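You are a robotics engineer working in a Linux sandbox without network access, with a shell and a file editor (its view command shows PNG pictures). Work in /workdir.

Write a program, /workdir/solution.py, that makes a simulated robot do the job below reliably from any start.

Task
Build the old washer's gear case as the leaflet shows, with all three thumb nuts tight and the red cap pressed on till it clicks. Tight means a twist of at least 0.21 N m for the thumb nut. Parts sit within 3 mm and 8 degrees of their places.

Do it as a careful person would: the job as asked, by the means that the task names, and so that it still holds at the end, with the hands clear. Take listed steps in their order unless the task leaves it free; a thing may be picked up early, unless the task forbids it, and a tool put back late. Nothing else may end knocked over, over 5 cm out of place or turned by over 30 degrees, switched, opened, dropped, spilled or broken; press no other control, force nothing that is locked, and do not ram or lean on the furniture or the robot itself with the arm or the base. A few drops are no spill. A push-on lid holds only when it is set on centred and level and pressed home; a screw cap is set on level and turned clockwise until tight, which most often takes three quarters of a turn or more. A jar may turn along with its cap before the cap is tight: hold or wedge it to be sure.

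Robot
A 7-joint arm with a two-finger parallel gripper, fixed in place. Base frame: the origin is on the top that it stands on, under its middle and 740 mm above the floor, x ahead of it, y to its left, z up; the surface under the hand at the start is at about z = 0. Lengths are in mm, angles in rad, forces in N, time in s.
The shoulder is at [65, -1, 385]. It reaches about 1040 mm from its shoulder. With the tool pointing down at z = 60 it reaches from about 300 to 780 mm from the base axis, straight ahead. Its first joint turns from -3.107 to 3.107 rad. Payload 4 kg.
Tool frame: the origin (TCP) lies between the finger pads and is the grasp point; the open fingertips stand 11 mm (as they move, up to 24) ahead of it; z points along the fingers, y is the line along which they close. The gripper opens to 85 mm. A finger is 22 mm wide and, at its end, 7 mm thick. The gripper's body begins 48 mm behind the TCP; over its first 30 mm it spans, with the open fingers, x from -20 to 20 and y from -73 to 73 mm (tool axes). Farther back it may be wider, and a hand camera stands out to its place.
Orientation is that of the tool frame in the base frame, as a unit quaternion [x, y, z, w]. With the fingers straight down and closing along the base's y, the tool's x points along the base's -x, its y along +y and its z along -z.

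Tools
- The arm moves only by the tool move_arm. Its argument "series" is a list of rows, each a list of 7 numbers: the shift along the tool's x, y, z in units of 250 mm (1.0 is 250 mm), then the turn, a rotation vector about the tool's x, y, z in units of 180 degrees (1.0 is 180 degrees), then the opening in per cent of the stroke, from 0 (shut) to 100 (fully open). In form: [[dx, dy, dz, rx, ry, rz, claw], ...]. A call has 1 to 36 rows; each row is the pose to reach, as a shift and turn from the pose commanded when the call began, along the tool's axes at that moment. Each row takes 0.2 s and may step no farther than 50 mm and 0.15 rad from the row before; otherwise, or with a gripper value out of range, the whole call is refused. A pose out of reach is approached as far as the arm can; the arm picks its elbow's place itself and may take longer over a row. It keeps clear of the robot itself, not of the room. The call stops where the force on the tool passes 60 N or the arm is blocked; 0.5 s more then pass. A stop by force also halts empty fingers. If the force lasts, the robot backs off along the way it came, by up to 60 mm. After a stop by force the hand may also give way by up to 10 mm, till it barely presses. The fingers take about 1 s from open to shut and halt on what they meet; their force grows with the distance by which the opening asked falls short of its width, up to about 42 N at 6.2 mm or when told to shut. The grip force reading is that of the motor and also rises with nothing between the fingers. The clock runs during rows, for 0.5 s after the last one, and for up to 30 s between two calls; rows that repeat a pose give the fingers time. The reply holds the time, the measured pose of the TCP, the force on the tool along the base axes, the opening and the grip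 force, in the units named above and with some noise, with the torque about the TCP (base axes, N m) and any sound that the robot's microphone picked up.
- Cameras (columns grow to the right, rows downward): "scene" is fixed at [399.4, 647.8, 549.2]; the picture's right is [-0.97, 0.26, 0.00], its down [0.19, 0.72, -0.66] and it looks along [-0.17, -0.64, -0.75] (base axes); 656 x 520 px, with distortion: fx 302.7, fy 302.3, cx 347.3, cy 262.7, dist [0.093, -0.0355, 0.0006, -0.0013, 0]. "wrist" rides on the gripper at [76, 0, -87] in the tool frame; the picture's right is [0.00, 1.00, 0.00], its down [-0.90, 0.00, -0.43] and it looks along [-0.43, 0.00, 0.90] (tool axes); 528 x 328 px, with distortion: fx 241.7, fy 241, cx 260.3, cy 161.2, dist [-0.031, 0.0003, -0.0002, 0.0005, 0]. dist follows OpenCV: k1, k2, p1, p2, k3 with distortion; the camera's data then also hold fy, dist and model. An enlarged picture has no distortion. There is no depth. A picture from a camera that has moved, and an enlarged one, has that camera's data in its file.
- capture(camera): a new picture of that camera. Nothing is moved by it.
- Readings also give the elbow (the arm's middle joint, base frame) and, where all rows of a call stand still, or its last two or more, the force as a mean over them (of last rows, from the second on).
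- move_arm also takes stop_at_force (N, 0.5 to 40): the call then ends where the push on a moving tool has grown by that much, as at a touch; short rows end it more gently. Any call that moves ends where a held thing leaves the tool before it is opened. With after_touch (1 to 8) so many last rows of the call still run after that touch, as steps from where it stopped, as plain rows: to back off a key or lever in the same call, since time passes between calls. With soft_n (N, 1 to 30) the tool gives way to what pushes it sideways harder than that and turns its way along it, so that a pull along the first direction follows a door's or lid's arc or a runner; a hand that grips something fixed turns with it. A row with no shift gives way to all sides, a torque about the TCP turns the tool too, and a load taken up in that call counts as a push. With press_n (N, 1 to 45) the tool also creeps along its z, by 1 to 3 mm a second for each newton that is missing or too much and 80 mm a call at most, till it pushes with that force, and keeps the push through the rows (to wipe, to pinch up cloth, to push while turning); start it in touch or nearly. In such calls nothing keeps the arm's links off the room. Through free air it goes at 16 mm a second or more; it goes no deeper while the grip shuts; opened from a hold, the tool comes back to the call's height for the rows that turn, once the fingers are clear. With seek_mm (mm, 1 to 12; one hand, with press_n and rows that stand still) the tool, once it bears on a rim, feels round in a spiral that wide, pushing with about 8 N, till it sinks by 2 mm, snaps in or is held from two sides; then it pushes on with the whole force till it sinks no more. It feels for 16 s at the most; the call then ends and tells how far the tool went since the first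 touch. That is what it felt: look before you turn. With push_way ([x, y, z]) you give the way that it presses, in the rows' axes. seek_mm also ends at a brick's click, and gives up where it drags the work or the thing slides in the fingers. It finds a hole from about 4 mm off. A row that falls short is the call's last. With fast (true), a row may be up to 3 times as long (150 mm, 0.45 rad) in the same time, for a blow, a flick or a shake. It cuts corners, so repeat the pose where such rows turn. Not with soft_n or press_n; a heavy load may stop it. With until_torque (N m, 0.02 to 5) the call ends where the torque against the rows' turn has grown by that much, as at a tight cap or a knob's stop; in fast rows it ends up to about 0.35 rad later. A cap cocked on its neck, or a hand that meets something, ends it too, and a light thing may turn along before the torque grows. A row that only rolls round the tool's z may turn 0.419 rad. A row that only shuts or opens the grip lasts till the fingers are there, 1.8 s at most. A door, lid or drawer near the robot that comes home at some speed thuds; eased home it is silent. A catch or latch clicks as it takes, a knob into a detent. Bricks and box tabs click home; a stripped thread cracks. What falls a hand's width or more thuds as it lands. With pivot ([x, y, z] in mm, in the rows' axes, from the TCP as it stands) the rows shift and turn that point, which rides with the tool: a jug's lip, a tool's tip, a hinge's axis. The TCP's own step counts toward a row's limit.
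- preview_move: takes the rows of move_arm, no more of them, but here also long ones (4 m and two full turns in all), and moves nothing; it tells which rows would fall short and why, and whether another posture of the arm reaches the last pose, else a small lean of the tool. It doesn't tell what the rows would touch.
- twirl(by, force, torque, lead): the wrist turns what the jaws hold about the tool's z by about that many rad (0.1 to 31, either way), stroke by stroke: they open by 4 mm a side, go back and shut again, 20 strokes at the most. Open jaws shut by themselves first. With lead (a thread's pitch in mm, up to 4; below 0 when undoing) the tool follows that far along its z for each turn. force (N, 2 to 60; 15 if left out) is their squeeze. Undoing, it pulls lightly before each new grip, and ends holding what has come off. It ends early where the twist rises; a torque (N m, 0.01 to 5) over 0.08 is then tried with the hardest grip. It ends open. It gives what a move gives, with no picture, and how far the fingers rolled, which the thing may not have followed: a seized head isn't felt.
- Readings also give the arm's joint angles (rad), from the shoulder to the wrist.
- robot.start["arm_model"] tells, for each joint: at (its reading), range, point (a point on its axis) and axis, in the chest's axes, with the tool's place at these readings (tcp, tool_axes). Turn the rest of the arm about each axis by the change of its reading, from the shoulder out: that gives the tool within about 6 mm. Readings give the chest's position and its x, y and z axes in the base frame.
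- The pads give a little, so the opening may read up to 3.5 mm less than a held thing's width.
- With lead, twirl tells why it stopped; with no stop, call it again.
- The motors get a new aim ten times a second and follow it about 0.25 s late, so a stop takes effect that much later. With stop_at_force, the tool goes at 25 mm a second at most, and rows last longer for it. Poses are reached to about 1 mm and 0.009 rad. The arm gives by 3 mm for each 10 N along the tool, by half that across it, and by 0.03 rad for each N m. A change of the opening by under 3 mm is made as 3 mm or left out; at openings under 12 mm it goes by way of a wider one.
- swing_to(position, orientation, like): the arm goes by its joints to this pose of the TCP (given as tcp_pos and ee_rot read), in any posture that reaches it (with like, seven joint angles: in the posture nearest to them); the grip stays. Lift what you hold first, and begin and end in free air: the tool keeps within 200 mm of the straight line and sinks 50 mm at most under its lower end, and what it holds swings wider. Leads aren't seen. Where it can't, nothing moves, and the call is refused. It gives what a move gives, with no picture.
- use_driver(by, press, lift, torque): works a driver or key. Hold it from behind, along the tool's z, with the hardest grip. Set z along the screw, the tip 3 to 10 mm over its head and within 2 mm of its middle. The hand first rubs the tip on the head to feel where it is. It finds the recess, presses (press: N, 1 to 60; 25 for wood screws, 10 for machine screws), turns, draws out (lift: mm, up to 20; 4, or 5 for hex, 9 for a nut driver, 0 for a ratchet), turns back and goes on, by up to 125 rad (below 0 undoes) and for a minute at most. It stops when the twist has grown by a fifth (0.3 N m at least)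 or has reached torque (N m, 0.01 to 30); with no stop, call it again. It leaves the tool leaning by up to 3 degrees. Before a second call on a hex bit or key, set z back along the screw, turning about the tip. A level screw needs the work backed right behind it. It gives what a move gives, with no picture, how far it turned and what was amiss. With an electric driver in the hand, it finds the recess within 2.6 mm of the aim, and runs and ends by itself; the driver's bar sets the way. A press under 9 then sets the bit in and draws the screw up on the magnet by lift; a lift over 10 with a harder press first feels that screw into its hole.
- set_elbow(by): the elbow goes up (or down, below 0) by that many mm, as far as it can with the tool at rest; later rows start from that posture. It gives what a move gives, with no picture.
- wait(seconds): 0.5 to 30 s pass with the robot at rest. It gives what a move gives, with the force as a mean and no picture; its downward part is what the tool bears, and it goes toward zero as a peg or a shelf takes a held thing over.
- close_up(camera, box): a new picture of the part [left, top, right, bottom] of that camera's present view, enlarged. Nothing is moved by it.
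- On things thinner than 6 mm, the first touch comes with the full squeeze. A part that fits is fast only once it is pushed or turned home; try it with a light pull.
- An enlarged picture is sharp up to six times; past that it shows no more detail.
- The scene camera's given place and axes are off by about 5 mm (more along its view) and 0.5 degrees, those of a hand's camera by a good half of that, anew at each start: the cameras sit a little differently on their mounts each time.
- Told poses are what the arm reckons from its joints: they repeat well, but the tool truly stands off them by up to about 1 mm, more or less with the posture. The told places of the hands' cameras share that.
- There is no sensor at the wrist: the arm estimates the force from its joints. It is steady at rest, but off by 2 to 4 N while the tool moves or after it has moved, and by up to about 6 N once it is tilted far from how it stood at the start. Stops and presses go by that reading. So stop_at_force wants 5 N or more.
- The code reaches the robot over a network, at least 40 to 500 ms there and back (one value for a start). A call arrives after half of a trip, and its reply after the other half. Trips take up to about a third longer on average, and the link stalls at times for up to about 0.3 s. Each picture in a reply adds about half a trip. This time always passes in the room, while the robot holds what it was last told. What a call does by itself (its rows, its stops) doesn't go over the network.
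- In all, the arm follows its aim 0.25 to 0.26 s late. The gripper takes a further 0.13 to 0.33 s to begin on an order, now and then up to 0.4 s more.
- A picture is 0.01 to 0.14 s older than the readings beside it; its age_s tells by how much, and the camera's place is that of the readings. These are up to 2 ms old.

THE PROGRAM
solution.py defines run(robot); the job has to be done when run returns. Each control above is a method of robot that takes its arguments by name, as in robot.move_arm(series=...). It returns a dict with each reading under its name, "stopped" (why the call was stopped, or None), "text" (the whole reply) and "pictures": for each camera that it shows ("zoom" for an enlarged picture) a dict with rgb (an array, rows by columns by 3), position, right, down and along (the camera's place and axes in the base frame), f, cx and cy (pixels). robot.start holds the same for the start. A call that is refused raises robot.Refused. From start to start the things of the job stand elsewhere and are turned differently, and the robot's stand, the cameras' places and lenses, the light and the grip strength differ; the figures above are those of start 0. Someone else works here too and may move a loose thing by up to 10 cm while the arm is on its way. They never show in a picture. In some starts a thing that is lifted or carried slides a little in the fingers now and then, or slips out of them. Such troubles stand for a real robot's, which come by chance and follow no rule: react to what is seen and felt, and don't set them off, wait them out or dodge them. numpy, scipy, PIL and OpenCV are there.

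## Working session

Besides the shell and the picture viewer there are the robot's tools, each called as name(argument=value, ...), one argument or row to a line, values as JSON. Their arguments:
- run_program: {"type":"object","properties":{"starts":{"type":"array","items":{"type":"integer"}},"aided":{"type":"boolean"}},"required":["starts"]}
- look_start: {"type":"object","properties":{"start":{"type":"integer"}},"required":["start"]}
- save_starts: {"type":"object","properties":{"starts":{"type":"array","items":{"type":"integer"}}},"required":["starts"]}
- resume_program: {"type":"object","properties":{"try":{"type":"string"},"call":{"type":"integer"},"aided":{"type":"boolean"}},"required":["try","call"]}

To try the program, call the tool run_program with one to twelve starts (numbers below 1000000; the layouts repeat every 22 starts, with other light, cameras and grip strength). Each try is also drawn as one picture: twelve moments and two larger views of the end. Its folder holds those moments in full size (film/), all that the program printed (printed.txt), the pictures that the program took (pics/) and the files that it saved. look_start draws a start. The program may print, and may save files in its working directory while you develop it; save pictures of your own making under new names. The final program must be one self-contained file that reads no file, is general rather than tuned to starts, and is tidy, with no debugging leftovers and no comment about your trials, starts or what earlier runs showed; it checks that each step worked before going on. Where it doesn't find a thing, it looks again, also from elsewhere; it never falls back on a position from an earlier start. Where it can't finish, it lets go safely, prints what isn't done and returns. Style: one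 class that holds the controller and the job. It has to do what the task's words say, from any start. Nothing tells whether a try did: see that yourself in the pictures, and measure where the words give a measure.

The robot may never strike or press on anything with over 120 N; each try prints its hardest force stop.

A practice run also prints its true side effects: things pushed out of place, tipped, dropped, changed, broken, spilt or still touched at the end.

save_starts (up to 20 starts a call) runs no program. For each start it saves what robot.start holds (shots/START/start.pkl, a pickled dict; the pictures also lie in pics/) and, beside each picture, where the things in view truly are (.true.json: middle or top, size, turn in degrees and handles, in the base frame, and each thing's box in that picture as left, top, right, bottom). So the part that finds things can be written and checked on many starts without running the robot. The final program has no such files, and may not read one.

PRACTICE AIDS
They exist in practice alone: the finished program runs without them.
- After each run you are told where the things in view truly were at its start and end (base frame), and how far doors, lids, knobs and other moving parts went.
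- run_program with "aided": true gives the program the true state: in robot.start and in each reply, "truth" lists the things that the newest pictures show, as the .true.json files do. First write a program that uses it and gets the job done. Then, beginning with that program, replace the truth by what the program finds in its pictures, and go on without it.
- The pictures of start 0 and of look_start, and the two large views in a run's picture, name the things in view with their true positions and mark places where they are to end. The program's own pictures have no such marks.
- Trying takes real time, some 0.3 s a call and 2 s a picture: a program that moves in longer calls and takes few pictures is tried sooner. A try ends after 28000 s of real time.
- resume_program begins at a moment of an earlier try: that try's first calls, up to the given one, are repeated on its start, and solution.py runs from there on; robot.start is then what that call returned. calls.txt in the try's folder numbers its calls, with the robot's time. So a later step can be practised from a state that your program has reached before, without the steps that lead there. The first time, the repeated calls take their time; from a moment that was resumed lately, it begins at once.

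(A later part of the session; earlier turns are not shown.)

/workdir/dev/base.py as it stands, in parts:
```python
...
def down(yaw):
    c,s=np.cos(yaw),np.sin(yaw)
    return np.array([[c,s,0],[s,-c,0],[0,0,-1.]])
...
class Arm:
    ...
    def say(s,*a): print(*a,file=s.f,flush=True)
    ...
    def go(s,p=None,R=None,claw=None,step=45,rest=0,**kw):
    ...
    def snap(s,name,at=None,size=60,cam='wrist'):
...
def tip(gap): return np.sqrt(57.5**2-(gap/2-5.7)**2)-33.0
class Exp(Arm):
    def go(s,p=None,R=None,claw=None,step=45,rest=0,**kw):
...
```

```bash
cd /workdir; cat > solution.py <<'E'
import sys,os
sys.path.insert(0,'/workdir/dev')
from base import *
P=np.pi; B=np.array([350,345.])
def box(a,name,b):
    r=a.robot.close_up(camera='wrist',box=b); pic=dict(r['pictures']['zoom']); pic['tcp']=a.p; pic['R']=a.R; pic['gap']=a.r['finger_gap']
    pickle.dump(pic,open(f'{name}.pkl','wb'))
def run(robot):
    a=Exp(robot); a.scene=robot.start['pictures']['scene']
    pickle.dump(dict(robot.start),open('start.pk','wb'))
    for k,x in enumerate((110,350,590)):
        a.go([x,390,270],down(P/2),rest=1); box(a,f'sv{k}',[100,0,422,200])
    a.go([*B,220],down(P/2),rest=1); a.snap('cal0',[*B,60],170)
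    for k,y in enumerate((0,P,P/2)):
        a.go([*B,140],down(y),rest=1); a.snap(f'cal{k+1}',[*B,60],150)
    a.go([*B,90],down(P/4),claw=0,rest=4); a.go([*B,55],step=3,stop_at_force=7); a.say('touch',a.p[2]-tip(0),a.r['force']); a.go([*B,140]); 
    for name,xy,top,w in (('bearing',(478,472),25,26),('nut',(635,472),24,28),('bush',(540,415),44,14),('ring',(615,298),46,70),('sun',(485,340),93,12),('cap',(490,265),24,22),('planet',(153,465),34,22),('cover',(160,315),29,38),('pulley',(28,345),24,56),('seal',(25,270),25,30)):
        a.go([*a.cp[:2],135]); a.go([*xy,135],down(P/2),claw=min(100,(w+16)/.85)); a.go([*xy,top+(38 if name not in('ring','cover') else 60)],rest=1)
        a.snap(name,[*xy,top-5],{'ring':150,'cover':170,'pulley':85,'sun':110}.get(name,60))
    a.go([*a.cp[:2],150])
E
```

```text
(no output)
```

run_program(
  starts=[22,23,24,25,26,28,29,30,31,32,34,36],
)

```text
start 22: the program crashed; ended at 52 s after 45 calls; force stops 0; side effects: none; picture: runs/010_start22/film.png
truly, at the start (base frame, mm): thrust bearing middle [478.0, 472.0, 20.0], turned -180.0 degrees; thrust bearing middle [528.0, 472.0, 20.0], turned -180.0 degrees; flanged bush middle [485.0, 415.0, 26.0], turned -180.0 degrees; planet gear middle [215.0, 465.0, 21.0], turned -180.0 degrees; flanged bush middle [540.0, 415.0, 26.0], turned -180.0 degrees; planet gear middle [153.0, 465.0, 21.0], turned -180.0 degrees; flanged bush middle [595.0, 415.0, 26.0], turned -180.0 degrees; planet gear middle [91.0, 465.0, 21.0], turned -180.0 degrees; flanged bush middle [650.0, 415.0, 26.0], turned -180.0 degrees; planet gear middle [29.0, 465.0, 21.0], turned -180.0 degrees; sun gear shaft middle [485.0, 340.0, 51.0], turned -180.0 degrees; ring gear middle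 [615.0, 298.0, 27.0], turned -180.0 degrees; gear case cover middle [160.0, 303.0, 19.0], turned 180.0 degrees; shaft seal middle [25.0, 270.0, 20.0], turned -180.0 degrees; belt pulley middle [28.0, 345.0, 16.0], turned -180.0 degrees; thumb nut middle [585.0, 472.0, 16.0], turned -180.0 degrees
truly, at the end (base frame, mm): thrust bearing middle [478.0, 472.0, 20.0], turned -180.0 degrees; thrust bearing middle [528.0, 472.0, 20.0], turned -180.0 degrees; flanged bush middle [485.0, 415.0, 26.0], turned -180.0 degrees; planet gear middle [215.0, 465.0, 21.0], turned -180.0 degrees; flanged bush middle [540.0, 415.0, 26.0], turned -180.0 degrees; planet gear middle [153.0, 465.0, 21.0], turned -180.0 degrees; flanged bush middle [595.0, 415.0, 26.0], turned -180.0 degrees; planet gear middle [91.0, 465.0, 21.0], turned -180.0 degrees; flanged bush middle [650.0, 415.0, 26.0], turned -180.0 degrees; planet gear middle [29.0, 465.0, 21.0], turned -180.0 degrees; sun gear shaft middle [485.0, 340.0, 51.0], turned -180.0 degrees; ring gear middle [615.0, 298.0, 27.0], turned -180.0 degrees; gear case cover middle [160.0, 303.0, 19.0], turned -180.0 degrees; shaft seal middle [25.0, 270.0, 20.0], turned -180.0 degrees; belt pulley middle [28.0, 345.0, 16.0], turned -180.0 degrees; thumb nut middle [585.0, 472.0, 16.0], turned -180.0 degrees
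Traceback (most recent call last):
  File "solution.py", line 19, in run
    a.snap(name,[*xy,top-5],{'ring':150,'cover':170,'pulley':85,'sun':110}.get(name,60))
    ~~~~~~^^^^^^^^^^^^^^^^^^^^^^^^^^^^^^^^^^^^^^^^^^^^^^^^^^^^^^^^^^^^^^^^^^^^^^^^^^^^^^
  File "/workdir/dev/base.py", line 42, in snap
    r=s.robot.close_up(camera=cam,box=[int(round(b)) for b in box])
Refused: -885 is not a number from 0 to 328

start 23: the program crashed; ended at 53 s after 45 calls; force stops 0; side effects: none; picture: runs/010_start23/film.png
truly, at the start (base frame, mm): thrust bearing middle [478.0, 472.0, 20.0], turned -180.0 degrees; thrust bearing middle [528.0, 472.0, 20.0], turned -180.0 degrees; flanged bush middle [485.0, 415.0, 26.0], turned -180.0 degrees; planet gear middle [215.0, 465.0, 21.0], turned -180.0 degrees; flanged bush middle [540.0, 415.0, 26.0], turned -180.0 degrees; planet gear middle [153.0, 465.0, 21.0], turned -180.0 degrees; flanged bush middle [595.0, 415.0, 26.0], turned -180.0 degrees; planet gear middle [91.0, 465.0, 21.0], turned -180.0 degrees; flanged bush middle [650.0, 415.0, 26.0], turned -180.0 degrees; planet gear middle [29.0, 465.0, 21.0], turned -180.0 degrees; sun gear shaft middle [485.0, 340.0, 51.0], turned -180.0 degrees; ring gear middle [615.0, 298.0, 27.0], turned -180.0 degrees; gear case cover middle [160.0, 303.0, 19.0], turned 180.0 degrees; shaft seal middle [25.0, 270.0, 20.0], turned -180.0 degrees; belt pulley middle [28.0, 345.0, 16.0], turned -180.0 degrees; thumb nut middle [585.0, 472.0, 16.0], turned -180.0 degrees
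truly, at the end (base frame, mm): thrust bearing middle [478.0, 472.0, 20.0], turned -180.0 degrees; thrust bearing middle [528.0, 472.0, 20.0], turned -180.0 degrees; flanged bush middle [485.0, 415.0, 26.0], turned -180.0 degrees; planet gear middle [215.0, 465.0, 21.0], turned -180.0 degrees; flanged bush middle [540.0, 415.0, 26.0], turned -180.0 degrees; planet gear middle [153.0, 465.0, 21.0], turned -180.0 degrees; flanged bush middle [595.0, 415.0, 26.0], turned -180.0 degrees; planet gear middle [91.0, 465.0, 21.0], turned -180.0 degrees; flanged bush middle [650.0, 415.0, 26.0], turned -180.0 degrees; planet gear middle [29.0, 465.0, 21.0], turned -180.0 degrees; sun gear shaft middle [485.0, 340.0, 51.0], turned -180.0 degrees; ring gear middle [615.0, 298.0, 27.0], turned -180.0 degrees; gear case cover middle [160.0, 303.0, 19.0], turned 180.0 degrees; belt pulley middle [28.0, 345.0, 16.0], turned -180.0 degrees; thumb nut middle [585.0, 472.0, 16.0], turned -180.0 degrees; thumb nut middle [635.0, 472.0, 16.0], turned -180.0 degrees
Traceback (most recent call last):
  File "solution.py", line 19, in run
    a.snap(name,[*xy,top-5],{'ring':150,'cover':170,'pulley':85,'sun':110}.get(name,60))
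    ~~~~~~^^^^^^^^^^^^^^^^^^^^^^^^^^^^^^^^^^^^^^^^^^^^^^^^^^^^^^^^^^^^^^^^^^^^^^^^^^^^^^
  File "/workdir/dev/base.py", line 42, in snap
    r=s.robot.close_up(camera=cam,box=[int(round(b)) for b in box])
Refused: -858 is not a number from 0 to 328

start 24: the program ran to its end; ended at 73 s after 58 calls; force stops 0; side effects: none; picture: runs/010_start24/film.png
truly, at the start (base frame, mm): thrust bearing middle [478.0, 472.0, 20.0], turned -180.0 degrees; thrust bearing middle [528.0, 472.0, 20.0], turned -180.0 degrees; flanged bush middle [485.0, 415.0, 26.0], turned -180.0 degrees; planet gear middle [215.0, 465.0, 21.0], turned -180.0 degrees; flanged bush middle [540.0, 415.0, 26.0], turned -180.0 degrees; planet gear middle [153.0, 465.0, 21.0], turned -180.0 degrees; flanged bush middle [595.0, 415.0, 26.0], turned -180.0 degrees; planet gear middle [91.0, 465.0, 21.0], turned -180.0 degrees; flanged bush middle [650.0, 415.0, 26.0], turned -180.0 degrees; planet gear middle [29.0, 465.0, 21.0], turned -180.0 degrees; sun gear shaft middle [485.0, 340.0, 51.0], turned -180.0 degrees; ring gear middle [615.0, 298.0, 27.0], turned -180.0 degrees; gear case cover middle [160.0, 303.0, 19.0], turned 180.0 degrees; shaft seal middle [25.0, 270.0, 20.0], turned -180.0 degrees; belt pulley middle [28.0, 345.0, 16.0], turned -180.0 degrees; thumb nut middle [585.0, 472.0, 16.0], turned -180.0 degrees
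truly, at the end (base frame, mm): thrust bearing middle [478.0, 472.0, 20.0], turned 180.0 degrees; thrust bearing middle [528.0, 472.0, 20.0], turned 180.0 degrees; flanged bush middle [485.0, 415.0, 26.0], turned 180.0 degrees; planet gear middle [215.0, 465.0, 21.0], turned 180.0 degrees; flanged bush middle [540.0, 415.0, 26.0], turned 180.0 degrees; planet gear middle [153.0, 465.0, 21.0], turned 180.0 degrees; flanged bush middle [595.0, 415.0, 26.0], turned 180.0 degrees; planet gear middle [91.0, 465.0, 21.0], turned 180.0 degrees; flanged bush middle [650.0, 415.0, 26.0], turned 180.0 degrees; planet gear middle [29.0, 465.0, 21.0], turned 180.0 degrees; sun gear shaft middle [485.0, 340.0, 51.0], turned 180.0 degrees; ring gear middle [615.0, 298.0, 27.0], turned 180.0 degrees; gear case cover middle [160.0, 303.0, 19.0], turned 180.0 degrees; shaft seal middle [25.0, 270.0, 20.0], turned 180.0 degrees; belt pulley middle [28.0, 345.0, 16.0], turned 180.0 degrees; thumb nut middle [585.0, 472.0, 16.0], turned 180.0 degrees

start 25: the program ran to its end; ended at 71 s after 58 calls; force stops 0; side effects: none; picture: runs/010_start25/film.png
truly, at the start (base frame, mm): thrust bearing middle [478.0, 472.0, 20.0], turned -180.0 degrees; thrust bearing middle [528.0, 472.0, 20.0], turned -180.0 degrees; flanged bush middle [485.0, 415.0, 26.0], turned -180.0 degrees; planet gear middle [215.0, 465.0, 21.0], turned -180.0 degrees; flanged bush middle [540.0, 415.0, 26.0], turned -180.0 degrees; planet gear middle [153.0, 465.0, 21.0], turned -180.0 degrees; flanged bush middle [595.0, 415.0, 26.0], turned -180.0 degrees; planet gear middle [91.0, 465.0, 21.0], turned -180.0 degrees; flanged bush middle [650.0, 415.0, 26.0], turned -180.0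 degrees; planet gear middle [29.0, 465.0, 21.0], turned -180.0 degrees; sun gear shaft middle [485.0, 340.0, 51.0], turned -180.0 degrees; ring gear middle [615.0, 298.0, 27.0], turned -180.0 degrees; gear case cover middle [160.0, 303.0, 19.0], turned 180.0 degrees; shaft seal middle [25.0, 270.0, 20.0], turned -180.0 degrees; belt pulley middle [28.0, 345.0, 16.0], turned -180.0 degrees; thumb nut middle [585.0, 472.0, 16.0], turned -180.0 degrees
truly, at the end (base frame, mm): thrust bearing middle [478.0, 472.0, 20.0], turned -180.0 degrees; thrust bearing middle [528.0, 472.0, 20.0], turned -180.0 degrees; flanged bush middle [485.0, 415.0, 26.0], turned -180.0 degrees; planet gear middle [215.0, 465.0, 21.0], turned -180.0 degrees; flanged bush middle [540.0, 415.0, 26.0], turned -180.0 degrees; planet gear middle [153.0, 465.0, 21.0], turned -180.0 degrees; flanged bush middle [595.0, 415.0, 26.0], turned -180.0 degrees; planet gear middle [91.0, 465.0, 21.0], turned -180.0 degrees; flanged bush middle [650.0, 415.0, 26.0], turned -180.0 degrees; planet gear middle [29.0, 465.0, 21.0], turned -180.0 degrees; sun gear shaft middle [485.0, 340.0, 51.0], turned -180.0 degrees; ring gear middle [615.0, 298.0, 27.0], turned -180.0 degrees; gear case cover middle [160.0, 303.0, 19.0], turned -180.0 degrees; shaft seal middle [25.0, 270.0, 20.0], turned -180.0 degrees; belt pulley middle [28.0, 345.0, 16.0], turned -180.0 degrees; thumb nut middle [585.0, 472.0, 16.0], turned -180.0 degrees

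start 26: the program ran to its end; ended at 81 s after 58 calls; force stops 0; side effects: none; picture: runs/010_start26/film.png
truly, at the start (base frame, mm): thrust bearing middle [478.0, 472.0, 20.0], turned -180.0 degrees; thrust bearing middle [528.0, 472.0, 20.0], turned -180.0 degrees; flanged bush middle [485.0, 415.0, 26.0], turned -180.0 degrees; planet gear middle [215.0, 465.0, 21.0], turned -180.0 degrees; flanged bush middle [540.0, 415.0, 26.0], turned -180.0 degrees; planet gear middle [153.0, 465.0, 21.0], turned -180.0 degrees; flanged bush middle [595.0, 415.0, 26.0], turned -180.0 degrees; planet gear middle [91.0, 465.0, 21.0], turned -180.0 degrees; flanged bush middle [650.0, 415.0, 26.0], turned -180.0 degrees; planet gear middle [29.0, 465.0, 21.0], turned -180.0 degrees; sun gear shaft middle [485.0, 340.0, 51.0], turned -180.0 degrees; ring gear middle [615.0, 298.0, 27.0], turned -180.0 degrees; gear case cover middle [160.0, 303.0, 19.0], turned 180.0 degrees; shaft seal middle [25.0, 270.0, 20.0], turned -180.0 degrees; belt pulley middle [28.0, 345.0, 16.0], turned -180.0 degrees; thumb nut middle [585.0, 472.0, 16.0], turned -180.0 degrees
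truly, at the end (base frame, mm): thrust bearing middle [478.0, 472.0, 20.0], turned 180.0 degrees; thrust bearing middle [528.0, 472.0, 20.0], turned 180.0 degrees; flanged bush middle [485.0, 415.0, 26.0], turned -180.0 degrees; planet gear middle [215.0, 465.0, 21.0], turned -180.0 degrees; flanged bush middle [540.0, 415.0, 26.0], turned -180.0 degrees; planet gear middle [153.0, 465.0, 21.0], turned 180.0 degrees; flanged bush middle [595.0, 415.0, 26.0], turned -180.0 degrees; planet gear middle [91.0, 465.0, 21.0], turned 180.0 degrees; flanged bush middle [650.0, 415.0, 26.0], turned -180.0 degrees; planet gear middle [29.0, 465.0, 21.0], turned 180.0 degrees; sun gear shaft middle [485.0, 340.0, 51.0], turned -180.0 degrees; ring gear middle [615.0, 298.0, 27.0], turned 180.0 degrees; gear case cover middle [160.0, 303.0, 19.0], turned -180.0 degrees; shaft seal middle [25.0, 270.0, 20.0], turned -180.0 degrees; belt pulley middle [28.0, 345.0, 16.0], turned -180.0 degrees; thumb nut middle [585.0, 472.0, 16.0], turned -180.0 degrees

start 28: the program ran to its end; ended at 87 s after 58 calls; force stops 0; side effects: none; picture: runs/010_start28/film.png
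truly, at the start (base frame, mm): thrust bearing middle [478.0, 472.0, 20.0], turned -180.0 degrees; thrust bearing middle [528.0, 472.0, 20.0], turned -180.0 degrees; flanged bush middle [485.0, 415.0, 26.0], turned -180.0 degrees; planet gear middle [215.0, 465.0, 21.0], turned -180.0 degrees; flanged bush middle [540.0, 415.0, 26.0], turned -180.0 degrees; planet gear middle [153.0, 465.0, 21.0], turned -180.0 degrees; flanged bush middle [595.0, 415.0, 26.0], turned -180.0 degrees; planet gear middle [91.0, 465.0, 21.0], turned -180.0 degrees; flanged bush middle [650.0, 415.0, 26.0], turned -180.0 degrees; planet gear middle [29.0, 465.0, 21.0], turned -180.0 degrees; sun gear shaft middle [485.0, 340.0, 51.0], turned -180.0 degrees; ring gear middle [615.0, 298.0, 27.0], turned -180.0 degrees; gear case cover middle [160.0, 303.0, 19.0], turned 180.0 degrees; shaft seal middle [25.0, 270.0, 20.0], turned -180.0 degrees; belt pulley middle [28.0, 345.0, 16.0], turned -180.0 degrees; thumb nut middle [585.0, 472.0, 16.0], turned -180.0 degrees
truly, at the end (base frame, mm): thrust bearing middle [478.0, 472.0, 20.0], turned -180.0 degrees; thrust bearing middle [528.0, 472.0, 20.0], turned -180.0 degrees; flanged bush middle [485.0, 415.0, 26.0], turned -180.0 degrees; planet gear middle [215.0, 465.0, 21.0], turned -180.0 degrees; flanged bush middle [540.0, 415.0, 26.0], turned -180.0 degrees; planet gear middle [153.0, 465.0, 21.0], turned -180.0 degrees; flanged bush middle [595.0, 415.0, 26.0], turned -180.0 degrees; planet gear middle [91.0, 465.0, 21.0], turned -180.0 degrees; flanged bush middle [650.0, 415.0, 26.0], turned -180.0 degrees; planet gear middle [29.0, 465.0, 21.0], turned -180.0 degrees; sun gear shaft middle [485.0, 340.0, 51.0], turned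 -180.0 degrees; ring gear middle [615.0, 298.0, 27.0], turned -180.0 degrees; gear case cover middle [160.0, 303.0, 19.0], turned -180.0 degrees; shaft seal middle [25.0, 270.0, 20.0], turned 180.0 degrees; belt pulley middle [28.0, 345.0, 16.0], turned -180.0 degrees; thumb nut middle [585.0, 472.0, 16.0], turned -180.0 degrees

start 29: the program crashed; ended at 57 s after 45 calls; force stops 0; side effects: none; picture: runs/010_start29/film.png
truly, at the start (base frame, mm): thrust bearing middle [478.0, 472.0, 20.0], turned -180.0 degrees; thrust bearing middle [528.0, 472.0, 20.0], turned -180.0 degrees; flanged bush middle [485.0, 415.0, 26.0], turned -180.0 degrees; planet gear middle [215.0, 465.0, 21.0], turned -180.0 degrees; flanged bush middle [540.0, 415.0, 26.0], turned -180.0 degrees; planet gear middle [153.0, 465.0, 21.0], turned -180.0 degrees; flanged bush middle [595.0, 415.0, 26.0], turned -180.0 degrees; planet gear middle [91.0, 465.0, 21.0], turned -180.0 degrees; flanged bush middle [650.0, 415.0, 26.0], turned -180.0 degrees; planet gear middle [29.0, 465.0, 21.0], turned -180.0 degrees; sun gear shaft middle [485.0, 340.0, 51.0], turned -180.0 degrees; ring gear middle [615.0, 298.0, 27.0], turned -180.0 degrees; gear case cover middle [160.0, 303.0, 19.0], turned 180.0 degrees; shaft seal middle [25.0, 270.0, 20.0], turned -180.0 degrees; belt pulley middle [28.0, 345.0, 16.0], turned -180.0 degrees; thumb nut middle [585.0, 472.0, 16.0], turned -180.0 degrees
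truly, at the end (base frame, mm): thrust bearing middle [478.0, 472.0, 20.0], turned -180.0 degrees; thrust bearing middle [528.0, 472.0, 20.0], turned -180.0 degrees; flanged bush middle [485.0, 415.0, 26.0], turned -180.0 degrees; planet gear middle [215.0, 465.0, 21.0], turned -180.0 degrees; flanged bush middle [540.0, 415.0, 26.0], turned -180.0 degrees; planet gear middle [153.0, 465.0, 21.0], turned -180.0 degrees; flanged bush middle [595.0, 415.0, 26.0], turned -180.0 degrees; planet gear middle [91.0, 465.0, 21.0], turned -180.0 degrees; flanged bush middle [650.0, 415.0, 26.0], turned -180.0 degrees; planet gear middle [29.0, 465.0, 21.0], turned -180.0 degrees; sun gear shaft middle [485.0, 340.0, 51.0], turned 180.0 degrees; ring gear middle [615.0, 298.0, 27.0], turned -180.0 degrees; gear case cover middle [160.0, 303.0, 19.0], turned -180.0 degrees; thumb nut middle [585.0, 472.0, 16.0], turned -180.0 degrees; thumb nut middle [635.0, 472.0, 16.0], turned -180.0 degrees; thumb nut middle [685.0, 472.0, 16.0], turned -180.0 degrees
Traceback (most recent call last):
  File "solution.py", line 19, in run
    a.snap(name,[*xy,top-5],{'ring':150,'cover':170,'pulley':85,'sun':110}.get(name,60))
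    ~~~~~~^^^^^^^^^^^^^^^^^^^^^^^^^^^^^^^^^^^^^^^^^^^^^^^^^^^^^^^^^^^^^^^^^^^^^^^^^^^^^^
  File "/workdir/dev/base.py", line 42, in snap
    r=s.robot.close_up(camera=cam,box=[int(round(b)) for b in box])
Refused: -886 is not a number from 0 to 328

start 30: the program crashed; ended at 65 s after 45 calls; force stops 0; side effects: none; picture: runs/010_start30/film.png
truly, at the start (base frame, mm): thrust bearing middle [478.0, 472.0, 20.0], turned -180.0 degrees; thrust bearing middle [528.0, 472.0, 20.0], turned -180.0 degrees; flanged bush middle [485.0, 415.0, 26.0], turned -180.0 degrees; planet gear middle [215.0, 465.0, 21.0], turned -180.0 degrees; flanged bush middle [540.0, 415.0, 26.0], turned -180.0 degrees; planet gear middle [153.0, 465.0, 21.0], turned -180.0 degrees; flanged bush middle [595.0, 415.0, 26.0], turned -180.0 degrees; planet gear middle [91.0, 465.0, 21.0], turned -180.0 degrees; flanged bush middle [650.0, 415.0, 26.0], turned -180.0 degrees; planet gear middle [29.0, 465.0, 21.0], turned -180.0 degrees; sun gear shaft middle [485.0, 340.0, 51.0], turned -180.0 degrees; ring gear middle [615.0, 298.0, 27.0], turned -180.0 degrees; gear case cover middle [160.0, 303.0, 19.0], turned 180.0 degrees; shaft seal middle [25.0, 270.0, 20.0], turned -180.0 degrees; belt pulley middle [28.0, 345.0, 16.0], turned -180.0 degrees; thumb nut middle [585.0, 472.0, 16.0], turned -180.0 degrees
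truly, at the end (base frame, mm): thrust bearing middle [478.0, 472.0, 20.0], turned -180.0 degrees; thrust bearing middle [528.0, 472.0, 20.0], turned -180.0 degrees; flanged bush middle [485.0, 415.0, 26.0], turned -180.0 degrees; planet gear middle [215.0, 465.0, 21.0], turned -180.0 degrees; flanged bush middle [540.0, 415.0, 26.0], turned -180.0 degrees; planet gear middle [153.0, 465.0, 21.0], turned -180.0 degrees; flanged bush middle [595.0, 415.0, 26.0], turned -180.0 degrees; planet gear middle [91.0, 465.0, 21.0], turned -180.0 degrees; flanged bush middle [650.0, 415.0, 26.0], turned -180.0 degrees; planet gear middle [29.0, 465.0, 21.0], turned -180.0 degrees; sun gear shaft middle [485.0, 340.0, 51.0], turned -180.0 degrees; ring gear middle [615.0, 298.0, 27.0], turned -180.0 degrees; gear case cover middle [160.0, 303.0, 19.0], turned 180.0 degrees; shaft seal middle [25.0, 270.0, 20.0], turned -180.0 degrees; belt pulley middle [28.0, 345.0, 16.0], turned -180.0 degrees; thumb nut middle [585.0, 472.0, 16.0], turned -180.0 degrees
Traceback (most recent call last):
  File "solution.py", line 19, in run
    a.snap(name,[*xy,top-5],{'ring':150,'cover':170,'pulley':85,'sun':110}.get(name,60))
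    ~~~~~~^^^^^^^^^^^^^^^^^^^^^^^^^^^^^^^^^^^^^^^^^^^^^^^^^^^^^^^^^^^^^^^^^^^^^^^^^^^^^^
  File "/workdir/dev/base.py", line 42, in snap
    r=s.robot.close_up(camera=cam,box=[int(round(b)) for b in box])
Refused: -919 is not a number from 0 to 328

start 31: the program ran to its end; ended at 81 s after 58 calls; force stops 0; side effects: none; picture: runs/010_start31/film.png
truly, at the start (base frame, mm): thrust bearing middle [478.0, 472.0, 20.0], turned -180.0 degrees; thrust bearing middle [528.0, 472.0, 20.0], turned -180.0 degrees; flanged bush middle [485.0, 415.0, 26.0], turned -180.0 degrees; planet gear middle [215.0, 465.0, 21.0], turned -180.0 degrees; flanged bush middle [540.0, 415.0, 26.0], turned -180.0 degrees; planet gear middle [153.0, 465.0, 21.0], turned -180.0 degrees; flanged bush middle [595.0, 415.0, 26.0], turned -180.0 degrees; planet gear middle [91.0, 465.0, 21.0], turned -180.0 degrees; flanged bush middle [650.0, 415.0, 26.0], turned -180.0 degrees; planet gear middle [29.0, 465.0, 21.0], turned -180.0 degrees; sun gear shaft middle [485.0, 340.0, 51.0], turned -180.0 degrees; ring gear middle [615.0, 298.0, 27.0], turned -180.0 degrees; gear case cover middle [160.0, 303.0, 19.0], turned 180.0 degrees; shaft seal middle [25.0, 270.0, 20.0], turned -180.0 degrees; belt pulley middle [28.0, 345.0, 16.0], turned -180.0 degrees; thumb nut middle [585.0, 472.0, 16.0], turned -180.0 degrees
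truly, at the end (base frame, mm): thrust bearing middle [478.0, 472.0, 20.0], turned -180.0 degrees; thrust bearing middle [528.0, 472.0, 20.0], turned 180.0 degrees; flanged bush middle [485.0, 415.0, 26.0], turned -180.0 degrees; planet gear middle [215.0, 465.0, 21.0], turned -180.0 degrees; flanged bush middle [540.0, 415.0, 26.0], turned -180.0 degrees; planet gear middle [153.0, 465.0, 21.0], turned -180.0 degrees; flanged bush middle [595.0, 415.0, 26.0], turned -180.0 degrees; planet gear middle [91.0, 465.0, 21.0], turned -180.0 degrees; flanged bush middle [650.0, 415.0, 26.0], turned -180.0 degrees; planet gear middle [29.0, 465.0, 21.0], turned -180.0 degrees; sun gear shaft middle [485.0, 340.0, 51.0], turned 180.0 degrees; ring gear middle [615.0, 298.0, 27.0], turned -180.0 degrees; gear case cover middle [160.0, 303.0, 19.0], turned -180.0 degrees; shaft seal middle [25.0, 270.0, 20.0], turned -180.0 degrees; belt pulley middle [28.0, 345.0, 16.0], turned -180.0 degrees; thumb nut middle [585.0, 472.0, 16.0], turned -180.0 degrees

start 32: the program ran to its end; ended at 73 s after 58 calls; force stops 0; side effects: none; picture: runs/010_start32/film.png
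truly, at the start (base frame, mm): thrust bearing middle [478.0, 472.0, 20.0], turned -180.0 degrees; thrust bearing middle [528.0, 472.0, 20.0], turned -180.0 degrees; flanged bush middle [485.0, 415.0, 26.0], turned -180.0 degrees; planet gear middle [215.0, 465.0, 21.0], turned -180.0 degrees; flanged bush middle [540.0, 415.0, 26.0], turned -180.0 degrees; planet gear middle [153.0, 465.0, 21.0], turned -180.0 degrees; flanged bush middle [595.0, 415.0, 26.0], turned -180.0 degrees; planet gear middle [91.0, 465.0, 21.0], turned -180.0 degrees; flanged bush middle [650.0, 415.0, 26.0], turned -180.0 degrees; planet gear middle [29.0, 465.0, 21.0], turned -180.0 degrees; sun gear shaft middle [485.0, 340.0, 51.0], turned -180.0 degrees; ring gear middle [615.0, 298.0, 27.0], turned -180.0 degrees; gear case cover middle [160.0, 303.0, 19.0], turned 180.0 degrees; shaft seal middle [25.0, 270.0, 20.0], turned -180.0 degrees; belt pulley middle [28.0, 345.0, 16.0], turned -180.0 degrees; thumb nut middle [585.0, 472.0, 16.0], turned -180.0 degrees
truly, at the end (base frame, mm): thrust bearing middle [478.0, 472.0, 20.0], turned -180.0 degrees; thrust bearing middle [528.0, 472.0, 20.0], turned -180.0 degrees; flanged bush middle [485.0, 415.0, 26.0], turned -180.0 degrees; planet gear middle [215.0, 465.0, 21.0], turned 180.0 degrees; flanged bush middle [540.0, 415.0, 26.0], turned -180.0 degrees; planet gear middle [153.0, 465.0, 21.0], turned 180.0 degrees; flanged bush middle [595.0, 415.0, 26.0], turned -180.0 degrees; planet gear middle [91.0, 465.0, 21.0], turned 180.0 degrees; flanged bush middle [650.0, 415.0, 26.0], turned -180.0 degrees; planet gear middle [29.0, 465.0, 21.0], turned 180.0 degrees; sun gear shaft middle [485.0, 340.0, 51.0], turned -180.0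 degrees; ring gear middle [615.0, 298.0, 27.0], turned -180.0 degrees; gear case cover middle [160.0, 303.0, 19.0], turned -180.0 degrees; shaft seal middle [25.0, 270.0, 20.0], turned -180.0 degrees; belt pulley middle [28.0, 345.0, 16.0], turned -180.0 degrees; thumb nut middle [585.0, 472.0, 16.0], turned -180.0 degrees

start 34: the program ran to its end; ended at 95 s after 58 calls; force stops 0; side effects: none; picture: runs/010_start34/film.png
truly, at the start (base frame, mm): thrust bearing middle [478.0, 472.0, 20.0], turned -180.0 degrees; thrust bearing middle [528.0, 472.0, 20.0], turned -180.0 degrees; flanged bush middle [485.0, 415.0, 26.0], turned -180.0 degrees; planet gear middle [215.0, 465.0, 21.0], turned -180.0 degrees; flanged bush middle [540.0, 415.0, 26.0], turned -180.0 degrees; planet gear middle [153.0, 465.0, 21.0], turned -180.0 degrees; flanged bush middle [595.0, 415.0, 26.0], turned -180.0 degrees; planet gear middle [91.0, 465.0, 21.0], turned -180.0 degrees; flanged bush middle [650.0, 415.0, 26.0], turned -180.0 degrees; sun gear shaft middle [485.0, 340.0, 51.0], turned -180.0 degrees; ring gear middle [615.0, 298.0, 27.0], turned -180.0 degrees; gear case cover middle [160.0, 303.0, 19.0], turned 180.0 degrees; shaft seal middle [25.0, 270.0, 20.0], turned -180.0 degrees; belt pulley middle [28.0, 345.0, 16.0], turned -180.0 degrees; thumb nut middle [585.0, 472.0, 16.0], turned -180.0 degrees; thumb nut middle [635.0, 472.0, 16.0], turned -180.0 degrees
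truly, at the end (base frame, mm): thrust bearing middle [478.0, 472.0, 20.0], turned -180.0 degrees; thrust bearing middle [528.0, 472.0, 20.0], turned -180.0 degrees; flanged bush middle [485.0, 415.0, 26.0], turned 180.0 degrees; planet gear middle [215.0, 465.0, 21.0], turned -180.0 degrees; flanged bush middle [540.0, 415.0, 26.0], turned -180.0 degrees; planet gear middle [153.0, 465.0, 21.0], turned -180.0 degrees; flanged bush middle [595.0, 415.0, 26.0], turned -180.0 degrees; planet gear middle [91.0, 465.0, 21.0], turned -180.0 degrees; flanged bush middle [650.0, 415.0, 26.0], turned -180.0 degrees; planet gear middle [29.0, 465.0, 21.0], turned -180.0 degrees; sun gear shaft middle [485.0, 340.0, 51.0], turned -180.0 degrees; ring gear middle [615.0, 298.0, 27.0], turned -180.0 degrees; gear case cover middle [160.0, 303.0, 19.0], turned -180.0 degrees; shaft seal middle [25.0, 270.0, 20.0], turned -180.0 degrees; belt pulley middle [28.0, 345.0, 16.0], turned -180.0 degrees; thumb nut middle [585.0, 472.0, 16.0], turned -180.0 degrees

start 36: the program crashed; ended at 60 s after 45 calls; force stops 0; side effects: none; picture: runs/010_start36/film.png
truly, at the start (base frame, mm): thrust bearing middle [478.0, 472.0, 20.0], turned -180.0 degrees; thrust bearing middle [528.0, 472.0, 20.0], turned -180.0 degrees; flanged bush middle [485.0, 415.0, 26.0], turned -180.0 degrees; planet gear middle [215.0, 465.0, 21.0], turned -180.0 degrees; flanged bush middle [540.0, 415.0, 26.0], turned -180.0 degrees; planet gear middle [153.0, 465.0, 21.0], turned -180.0 degrees; flanged bush middle [595.0, 415.0, 26.0], turned -180.0 degrees; planet gear middle [91.0, 465.0, 21.0], turned -180.0 degrees; flanged bush middle [650.0, 415.0, 26.0], turned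 -180.0 degrees; planet gear middle [29.0, 465.0, 21.0], turned -180.0 degrees; sun gear shaft middle [485.0, 340.0, 51.0], turned -180.0 degrees; ring gear middle [615.0, 298.0, 27.0], turned -180.0 degrees; gear case cover middle [160.0, 303.0, 19.0], turned 180.0 degrees; shaft seal middle [25.0, 270.0, 20.0], turned -180.0 degrees; belt pulley middle [28.0, 345.0, 16.0], turned -180.0 degrees; thumb nut middle [585.0, 472.0, 16.0], turned -180.0 degrees
truly, at the end (base frame, mm): thrust bearing middle [478.0, 472.0, 20.0], turned -180.0 degrees; thrust bearing middle [528.0, 472.0, 20.0], turned -180.0 degrees; flanged bush middle [485.0, 415.0, 26.0], turned -180.0 degrees; planet gear middle [215.0, 465.0, 21.0], turned -180.0 degrees; flanged bush middle [540.0, 415.0, 26.0], turned -180.0 degrees; planet gear middle [153.0, 465.0, 21.0], turned -180.0 degrees; flanged bush middle [595.0, 415.0, 26.0], turned -180.0 degrees; planet gear middle [91.0, 465.0, 21.0], turned -180.0 degrees; flanged bush middle [650.0, 415.0, 26.0], turned -180.0 degrees; planet gear middle [29.0, 465.0, 21.0], turned -180.0 degrees; sun gear shaft middle [485.0, 340.0, 51.0], turned -180.0 degrees; ring gear middle [615.0, 298.0, 27.0], turned -180.0 degrees; gear case cover middle [160.0, 303.0, 19.0], turned 180.0 degrees; thumb nut middle [585.0, 472.0, 16.0], turned -180.0 degrees; thumb nut middle [635.0, 472.0, 16.0], turned -180.0 degrees; thumb nut middle [685.0, 472.0, 16.0], turned -180.0 degrees
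Traceback (most recent call last):
  File "solution.py", line 19, in run
    a.snap(name,[*xy,top-5],{'ring':150,'cover':170,'pulley':85,'sun':110}.get(name,60))
    ~~~~~~^^^^^^^^^^^^^^^^^^^^^^^^^^^^^^^^^^^^^^^^^^^^^^^^^^^^^^^^^^^^^^^^^^^^^^^^^^^^^^
  File "/workdir/dev/base.py", line 42, in snap
    r=s.robot.close_up(camera=cam,box=[int(round(b)) for b in box])
Refused: -897 is not a number from 0 to 328
```

```bash
cd /workdir; for s in 22 29 24; do tail -$([ $s = 24 ] && echo 24 || echo 7) runs/010_start$s/log.txt | head -8 | cut -c1-520| sed -E 's/T \[[^]]*\] //'; echo; done; grep touch runs/010*/log.txt | grep -v stopped; grep -l "out of reach" runs/010*/log.txt
```

```text
39 [517.  323.7 135. ] err [ 0.  -0.1 -0.2] [0.    0.002 0.   ] F [0.6, -1.0, -0.5] gap 27.6 0.1 None t 45.9  
40 [490. 265. 135.] err [26.5 57.1  0. ] [ 0.002 -0.005  1.421] F [1.4, -0.6, 0.1] gap 37.5 0.0 None t 47.2  ['out of reach, approached as far as the arm can: row 1 (row 1: joint 7 at its end (1 is at the shoulder); short by 4.0 mm and 0.122 rad)']
41 [490. 265.  62.] err [ 0.1 -0.3  0.1] [0. 0. 0.] F [-0.3, 0.3, -0.3] gap 37.5 0.1 None t 48.6  
snap cap 42
43 [490.  264.8 135. ] err [-0.2 -0.2  0. ] [-0.    -0.002 -0.   ] F [-0.1, -0.2, -1.0] gap 37.5 0.1 None t 49.8  
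44 [153. 465. 135.] err [ 294.5 -175.1   -0.8] [ 0.002 -0.008  1.256] F [2.3, -0.3, 0.4] gap 37.5 0.0 None t 50.8  ['out of reach, approached as far as the arm can: row 2 (row 2: joint 7 at its end (1 is at the shoulder); short by 22.0 mm and 0.087 rad)']
45 [153. 465.  72.] err [ 288.4 -171.8   61.2] [0.    0.002 0.   ] F [1.3, -1.2, -0.2] gap 37.5 0.0 None t 51.5  ['out of reach, approached as far as the arm can: row 1 (row 1: joint 7 at its end (1 is at the shoulder); short by 37.0 mm and 0.0 rad)']

39 [500.4 331.4 135. ] err [ 0.5 -0.4 -0.4] [0.    0.002 0.   ] F [-2.8, -0.3, -1.4] gap 28.0 0.2 None t 50.3  
40 [490. 265. 135.] err [ 9.8 66.5 -0.5] [ 0.009 -0.006  1.425] F [-2.3, 0.2, -1.0] gap 38.1 0.1 None t 51.6  ['out of reach, approached as far as the arm can: row 1 (row 1: joint 7 at its end (1 is at the shoulder); short by 6.0 mm and 0.122 rad)']
41 [490. 265.  62.] err [ 0.2 -0.3  0.2] [0. 0. 0.] F [-0.9, -0.8, 0.5] gap 38.1 0.1 None t 53.1  
snap cap 42
43 [490.1 264.8 135. ] err [-0.1 -0.2  0.8] [-0.    -0.002 -0.   ] F [0.2, -1.9, -1.3] gap 38.1 0.1 None t 54.4  
44 [153. 465. 135.] err [ 294.2 -175.3    0.5] [ 0.003 -0.006  1.251] F [-0.5, -1.4, 1.1] gap 38.1 0.1 None t 55.6  ['out of reach, approached as far as the arm can: row 2 (row 2: joint 7 at its end (1 is at the shoulder); short by 22.0 mm and 0.087 rad)']
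45 [153. 465.  72.] err [ 289.8 -171.7   61.6] [0.    0.002 0.   ] F [0.8, -1.5, -0.2] gap 38.1 0.0 None t 56.4  ['out of reach, approached as far as the arm can: row 1 (row 1: joint 7 at its end (1 is at the shoulder); short by 37.0 mm and 0.0 rad)']

36 [485. 340. 135.] err [-0.5  0.3  0.6] [-0.001 -0.004  0.   ] F [-1.6, 0.4, 2.0] gap 27.5 0.0 None t 48.6  
37 [485. 340. 131.] err [-0.1  0.1  0.4] [-0.001 -0.001 -0.   ] F [-1.8, 1.5, 2.2] gap 27.5 0.0 None t 49.6  
snap sun 38
39 [485. 340. 135.] err [-0.3  0.1  0. ] [-0.001 -0.001 -0.   ] F [-1.9, 2.4, 1.9] gap 27.5 0.1 None t 50.4  
40 [490. 265. 135.] err [-0.1  0.4  0.3] [-0.001 -0.001  0.   ] F [-3.3, 1.1, 0.3] gap 38.4 0.0 None t 51.9  
41 [490. 265.  62.] err [-0.5  0.3 -0.4] [-0.003  0.    -0.   ] F [-2.5, 0.2, 1.0] gap 38.4 0.0 None t 53.0  
snap cap 42
43 [489.9 265.  135. ] err [-0.2  0.4  0.4] [-0.001 -0.001  0.   ] F [-0.5, 0.9, 0.8] gap 38.4 0.1 None t 54.1  

runs/010_start22/log.txt:touch 42.9832192447006 [0.7, 0.7, 0.9]
runs/010_start23/log.txt:touch 80.08321924470059 [1.1, 0.8, 0.9]
runs/010_start24/log.txt:touch 42.88321924470059 [-2.5, 2.0, 1.6]
runs/010_start25/log.txt:touch 42.583219244700594 [2.7, 0.3, 1.6]
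runs/010_start26/log.txt:touch 42.6832192447006 [0.0, -0.2, 0.7]
runs/010_start28/log.txt:touch 42.4832192447006 [-0.3, 0.4, 0.9]
runs/010_start29/log.txt:touch 43.1832192447006 [1.1, -0.6, -1.5]
runs/010_start30/log.txt:touch 68.68321924470061 [-0.3, 0.5, 1.2]
runs/010_start31/log.txt:touch 42.7832192447006 [0.3, -0.7, 1.8]
runs/010_start32/log.txt:touch 42.9832192447006 [1.6, -0.2, 1.1]
runs/010_start34/log.txt:touch 42.38321924470059 [0.6, -0.8, 1.4]
runs/010_start36/log.txt:touch 71.48321924470059 [1.6, -1.2, -0.4]
runs/010_start22/log.txt
runs/010_start23/log.txt
runs/010_start24/log.txt
runs/010_start25/log.txt
runs/010_start26/log.txt
runs/010_start28/log.txt
runs/010_start29/log.txt
runs/010_start30/log.txt
runs/010_start31/log.txt
runs/010_start32/log.txt
runs/010_start34/log.txt
runs/010_start36/log.txt
```

```bash
cd /workdir; for s in 22 23 24 30; do grep -v snap runs/010_start$s/log.txt | sed -E 's/T \[[^]]*\] //; s/F \[[^]]*\] gap [0-9.]* [0-9.]*//; s/out of reach, approached as far as the arm can//' | grep -E "row|^1[0-9] |^[0-9] " | cut -c1-250 | head -14; echo; done; head -3 runs/010_start22/calls.txt | cut -c1-300;  python - <<'E'
import pickle
for s in (22,23,24,25,26,28,29,30,31,32,34,36):
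    q=pickle.load(open(f'/workdir/runs/010_start{s}/start.pk','rb')); print(s,q['tcp_pos'],q['ee_rot'],q['joint angles'])
E
```

```text
2 [110. 390. 270.] err [0.1 0.4 0.3] [0.    0.003 0.   ]  None t 3.2  
4 [350. 390. 270.] err [ 0.1 -0.1  0.2] [0.    0.003 0.003]  None t 5.4  
6 [590. 390. 270.] err [-0.3 -1.1  1. ] [0. 0. 0.]  None t 7.7  
8 [350. 345. 220.] err [ 0.  -0.4  0.1] [ 0.001 -0.001  0.   ]  None t 9.8  
10 [350. 345. 140.] err [ 0.1  0.2 -0.6] [ 0.     0.    -0.004]  None t 13.3  
12 [350. 345. 140.] err [ 0.4  0.2 -0.3] [-0.004 -0.004 -0.002]  None t 18.8  
14 [350. 345. 140.] err [-0.4  0.9  0. ] [-0.003 -0.003  1.405]  None t 20.5  [': row 2 (row 2: joint 7 at its end (1 is at the shoulder); short by 0.0 mm and 0.105 rad)']
16 [350. 345.  90.] err [-0.3  0.8 49.3] [-0.    -0.005  2.19 ]  None t 22.0  [': row 1 (row 1: joint 7 at its end (1 is at the shoulder); short by 3.0 mm and 0.122 rad)']
17 [350. 345.  55.] err [-0.9  0.2 12.2] [ 0.002 -0.     0.   ]  stopped in row 27: the force on the tool changed by as much as was asked; the commanded pose now lies on the row's line, as far along as the tool got t 28.0 {'stop_at_force': 7} ["stopp
18 [350. 345. 140.] err [ 0.7 -0.4  0.1] [-0.    -0.002 -0.002]  None t 29.2  
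19 [350.4 344.8 135. ] err [ 0.4  0.1 -0.2] [-0.002  0.001  0.001]  None t 29.9  
20 [478. 472. 135.] err [-127.2 -127.2   -0.3] [ 0.002 -0.005  1.405]  None t 31.2  [': row 1 (row 1: joint 7 at its end (1 is at the shoulder); short by 16.0 mm and 0.122 rad)']
21 [478. 472.  63.] err [-125.8 -125.5   70.8] [0. 0. 0.]  None t 32.3  [': row 1 (row 1: joint 7 at its end (1 is at the shoulder); short by 37.0 mm and 0.0 rad)']
24 [635. 472. 135.] err [-2.827e+02 -1.260e+02  1.000e-01] [-0.    -0.006  1.405]  None t 34.4  [': row 1 (row 1: joint 7 at its end (1 is at the shoulder); short by 28.0 mm and 0.122 rad)']

2 [110. 390. 270.] err [-0.1 -0.1  0.3] [0.    0.    0.001]  None t 3.2  
4 [350. 390. 270.] err [ 0.4 -0.6 -0.4] [0.    0.003 0.003]  None t 5.5  
6 [590. 390. 270.] err [-0.5 -1.1  0. ] [ 0.     0.    -0.003]  None t 8.0  
8 [350. 345. 220.] err [-0.4  0.   0.2] [ 0.001 -0.004 -0.003]  None t 10.4  
10 [350. 345. 140.] err [ 0.2 -0.5 -0.7] [-0.002  0.002 -0.002]  None t 14.0  
12 [350. 345. 140.] err [ 0.5  0.6 -0.7] [-0.004  0.    -0.002]  None t 19.7  
14 [350. 345. 140.] err [ 0.   0.3 -0.2] [-0.002  0.005  1.405]  None t 21.6  [': row 2 (row 2: joint 7 at its end (1 is at the shoulder); short by 0.0 mm and 0.105 rad)']
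16 [350. 345.  90.] err [-0.1  0.3 49.2] [-3.000e-03  1.000e-03  2.182e+00]  None t 23.3  [': row 1 (row 1: joint 7 at its end (1 is at the shoulder); short by 3.0 mm and 0.122 rad)']
17 [350. 345.  55.] err [-2.5  0.7 49.3] [0.    0.002 0.018]  None t 26.6 {'stop_at_force': 7} [': row 13 (row 13: joint 7 at its end (1 is at the shoulder); short by 3.0 mm and 0.017 rad)']
18 [350. 345. 140.] err [0.3 0.  0.6] [-0.    -0.002  0.   ]  None t 27.5  
19 [350.2 345.  135. ] err [-0.   0.2 -0.7] [ 0.     0.001 -0.   ]  None t 28.4  
20 [478. 472. 135.] err [-127.4 -125.8   -0.4] [0.003 0.006 1.407]  None t 29.8  [': row 1 (row 1: joint 7 at its end (1 is at the shoulder); short by 15.0 mm and 0.122 rad)']
21 [478. 472.  63.] err [-127.  -123.9   70.5] [0. 0. 0.]  None t 30.7  [': row 1 (row 1: joint 7 at its end (1 is at the shoulder); short by 37.0 mm and 0.0 rad)']
24 [635. 472. 135.] err [-2.840e+02 -1.242e+02 -1.000e-01] [0.003 0.006 1.407]  None t 33.2  [': row 1 (row 1: joint 7 at its end (1 is at the shoulder); short by 28.0 mm and 0.122 rad)']

2 [110. 390. 270.] err [0.2 0.1 0. ] [-0.003  0.     0.001]  None t 3.2  
4 [350. 390. 270.] err [ 0.3 -1.3  0.4] [-0.001  0.001  0.001]  None t 5.2  
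6 [590. 390. 270.] err [-0.4 -0.1  0.4] [-0.001  0.001  0.001]  None t 7.4  
8 [350. 345. 220.] err [-0.1  0.5  0. ] [-0.001 -0.001  0.001]  None t 9.5  
10 [350. 345. 140.] err [ 0.1  0.5 -0.4] [0.004 0.002 0.   ]  None t 12.8  
12 [350. 345. 140.] err [-0.1  0.7  0.2] [ 0.006 -0.    -0.004]  None t 18.2  
14 [350. 345. 140.] err [ 0.2  0.2 -0.3] [ 0.003 -0.    -0.003]  None t 21.5  
16 [350. 345.  90.] err [ 0.4  0.4 -0.5] [-0.002 -0.001  0.   ]  None t 24.1  ['mean force: [-2.47, 1.12, -0.4]']
17 [350. 345.  55.] err [-0.2  0.4 12.1] [-0.002 -0.001  0.   ]  stopped in row 10: the force on the tool changed by as much as was asked; the commanded pose now lies on the row's line, as far along as the tool got t 26.7 {'stop_at_force': 7} ["stopp
18 [350. 345. 140.] err [ 0.  -0.5 -0.3] [ 0.003 -0.001  0.   ]  None t 27.9  
19 [350.  344.8 135. ] err [ 0.  -0.4 -0.7] [-0.001  0.001 -0.   ]  None t 28.6  
24 [635. 472. 135.] err [-11.1  -0.9   0.3] [ 0.004 -0.007  0.   ]  None t 34.6  [': row 4 (row 4: joint 4 at its end (1 is at the shoulder); short by 11.0 mm and 0.0 rad)']
25 [635. 472.  62.] err [-4.  -1.6 12.4] [ 0.004 -0.004  0.   ]  None t 37.1  [': row 2 (row 2: joint 4 at its end (1 is at the shoulder); short by 13.0 mm and 0.0 rad)']

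2 [110. 390. 270.] err [-0.2 -0.3 -0.2] [-0.003  0.    -0.003]  None t 3.8  
4 [350. 390. 270.] err [ 0.9  0.8 -0.2] [ 0.003 -0.     0.006]  None t 6.8  
6 [590. 390. 270.] err [-0.3 -0.1  0. ] [ 0.001  0.004 -0.003]  None t 9.8  
8 [350. 345. 220.] err [-0.2 -0.4 -0.1] [ 0.004  0.001 -0.003]  None t 12.7  
10 [350. 345. 140.] err [ 0.2  0.2 -0.2] [ 0.004 -0.004 -0.002]  None t 16.7  
12 [350. 345. 140.] err [ 0.1 -0.3 -0.5] [-0.002  0.     0.004]  None t 22.9  
14 [350. 345. 140.] err [-0.3  0.6 -0.6] [ 0.002 -0.002  1.409]  None t 25.3  [': row 2 (row 2: joint 7 at its end (1 is at the shoulder); short by 0.0 mm and 0.105 rad)']
16 [350. 345.  90.] err [-0.3  0.3 49.2] [-0.005  0.     2.188]  None t 27.4  [': row 1 (row 1: joint 7 at its end (1 is at the shoulder); short by 3.0 mm and 0.122 rad)']
17 [350. 345.  55.] err [-2.   1.8 37.9] [0.    0.002 0.008]  None t 31.7 {'stop_at_force': 7} [': row 17 (row 17: joint 7 at its end (1 is at the shoulder); short by 4.0 mm and 0.017 rad)']
18 [350. 345. 140.] err [-0.5 -0.2  0.3] [-0.    -0.002  0.   ]  None t 33.0  
19 [349.8 344.9 135. ] err [-0.6  0.  -0.8] [-0.002  0.001 -0.   ]  None t 34.0  
20 [478. 472. 135.] err [-127.2 -126.8   -0.5] [ 0.003 -0.     1.411]  None t 35.6  [': row 1 (row 1: joint 7 at its end (1 is at the shoulder); short by 15.0 mm and 0.122 rad)']
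21 [478. 472.  63.] err [-125.8 -124.6   70.1] [-0.002 -0.002 -0.002]  None t 36.9  [': row 1 (row 1: joint 7 at its end (1 is at the shoulder); short by 35.0 mm and 0.0 rad)']
24 [635. 472. 135.] err [-282.8 -124.5    0.4] [ 0.002 -0.002  1.409]  None t 40.2  [': row 1 (row 1: joint 7 at its end (1 is at the shoulder); short by 28.0 mm and 0.122 rad)']

1 3.2 s move_arm
2 3.2 s close_up
3 5.4 s move_arm
22 [239.0, 437.0, 325.2] [0.0, 1.0, 0.0, 0.001] [1.126, 0.459, -0.082, 1.532, 0.04, 1.15, 1.927]
23 [120.8, 451.6, 273.1] [0.0, 1.0, 0.001, 0.0] [1.382, 0.483, -0.073, 1.681, 0.04, 0.979, 1.67]
24 [215.0, 482.0, 346.7] [0.0, 1.0, 0.001, 0.0] [1.257, 0.513, 0.0, 1.365, 0.0, 1.262, 1.885]
25 [71.2, 454.3, 298.8] [0.0, 1.0, 0.0, 0.0] [1.436, 0.454, -0.155, 1.639, 0.079, 1.054, 1.525]
26 [396.8, 352.7, 308.0] [0.0, 1.0, 0.0, 0.0] [0.714, 0.513, -0.143, 1.506, 0.079, 1.127, 2.269]
28 [541.4, 51.3, 288.8] [0.0, 1.0, 0.001, 0.002] [-0.483, 0.763, -1.058, 1.534, 0.688, 1.25, 2.466]
29 [525.9, 10.8, 290.0] [0.001, 1.0, 0.0, 0.001] [-0.625, 0.775, -1.155, 1.595, 0.738, 1.265, 2.482]
30 [555.8, 1.2, 315.0] [0.001, 1.0, 0.0, 0.0] [-0.599, 0.808, -1.171, 1.442, 0.745, 1.381, 2.543]
31 [373.6, 394.6, 250.7] [0.0, 1.0, 0.0, 0.0] [0.792, 0.616, -0.168, 1.532, 0.115, 1.004, 2.149]
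32 [250.6, 380.4, 264.2] [-0.001, 1.0, 0.0, 0.0] [1.012, 0.44, -0.127, 1.792, 0.068, 0.911, 1.974]
34 [204.6, 503.4, 271.9] [0.001, 1.0, 0.0, -0.001] [1.236, 0.627, -0.087, 1.426, 0.056, 1.093, 1.806]
36 [68.5, 455.3, 297.5] [0.0, 1.0, 0.001, 0.0] [1.443, 0.457, -0.155, 1.639, 0.079, 1.049, 1.52]
```

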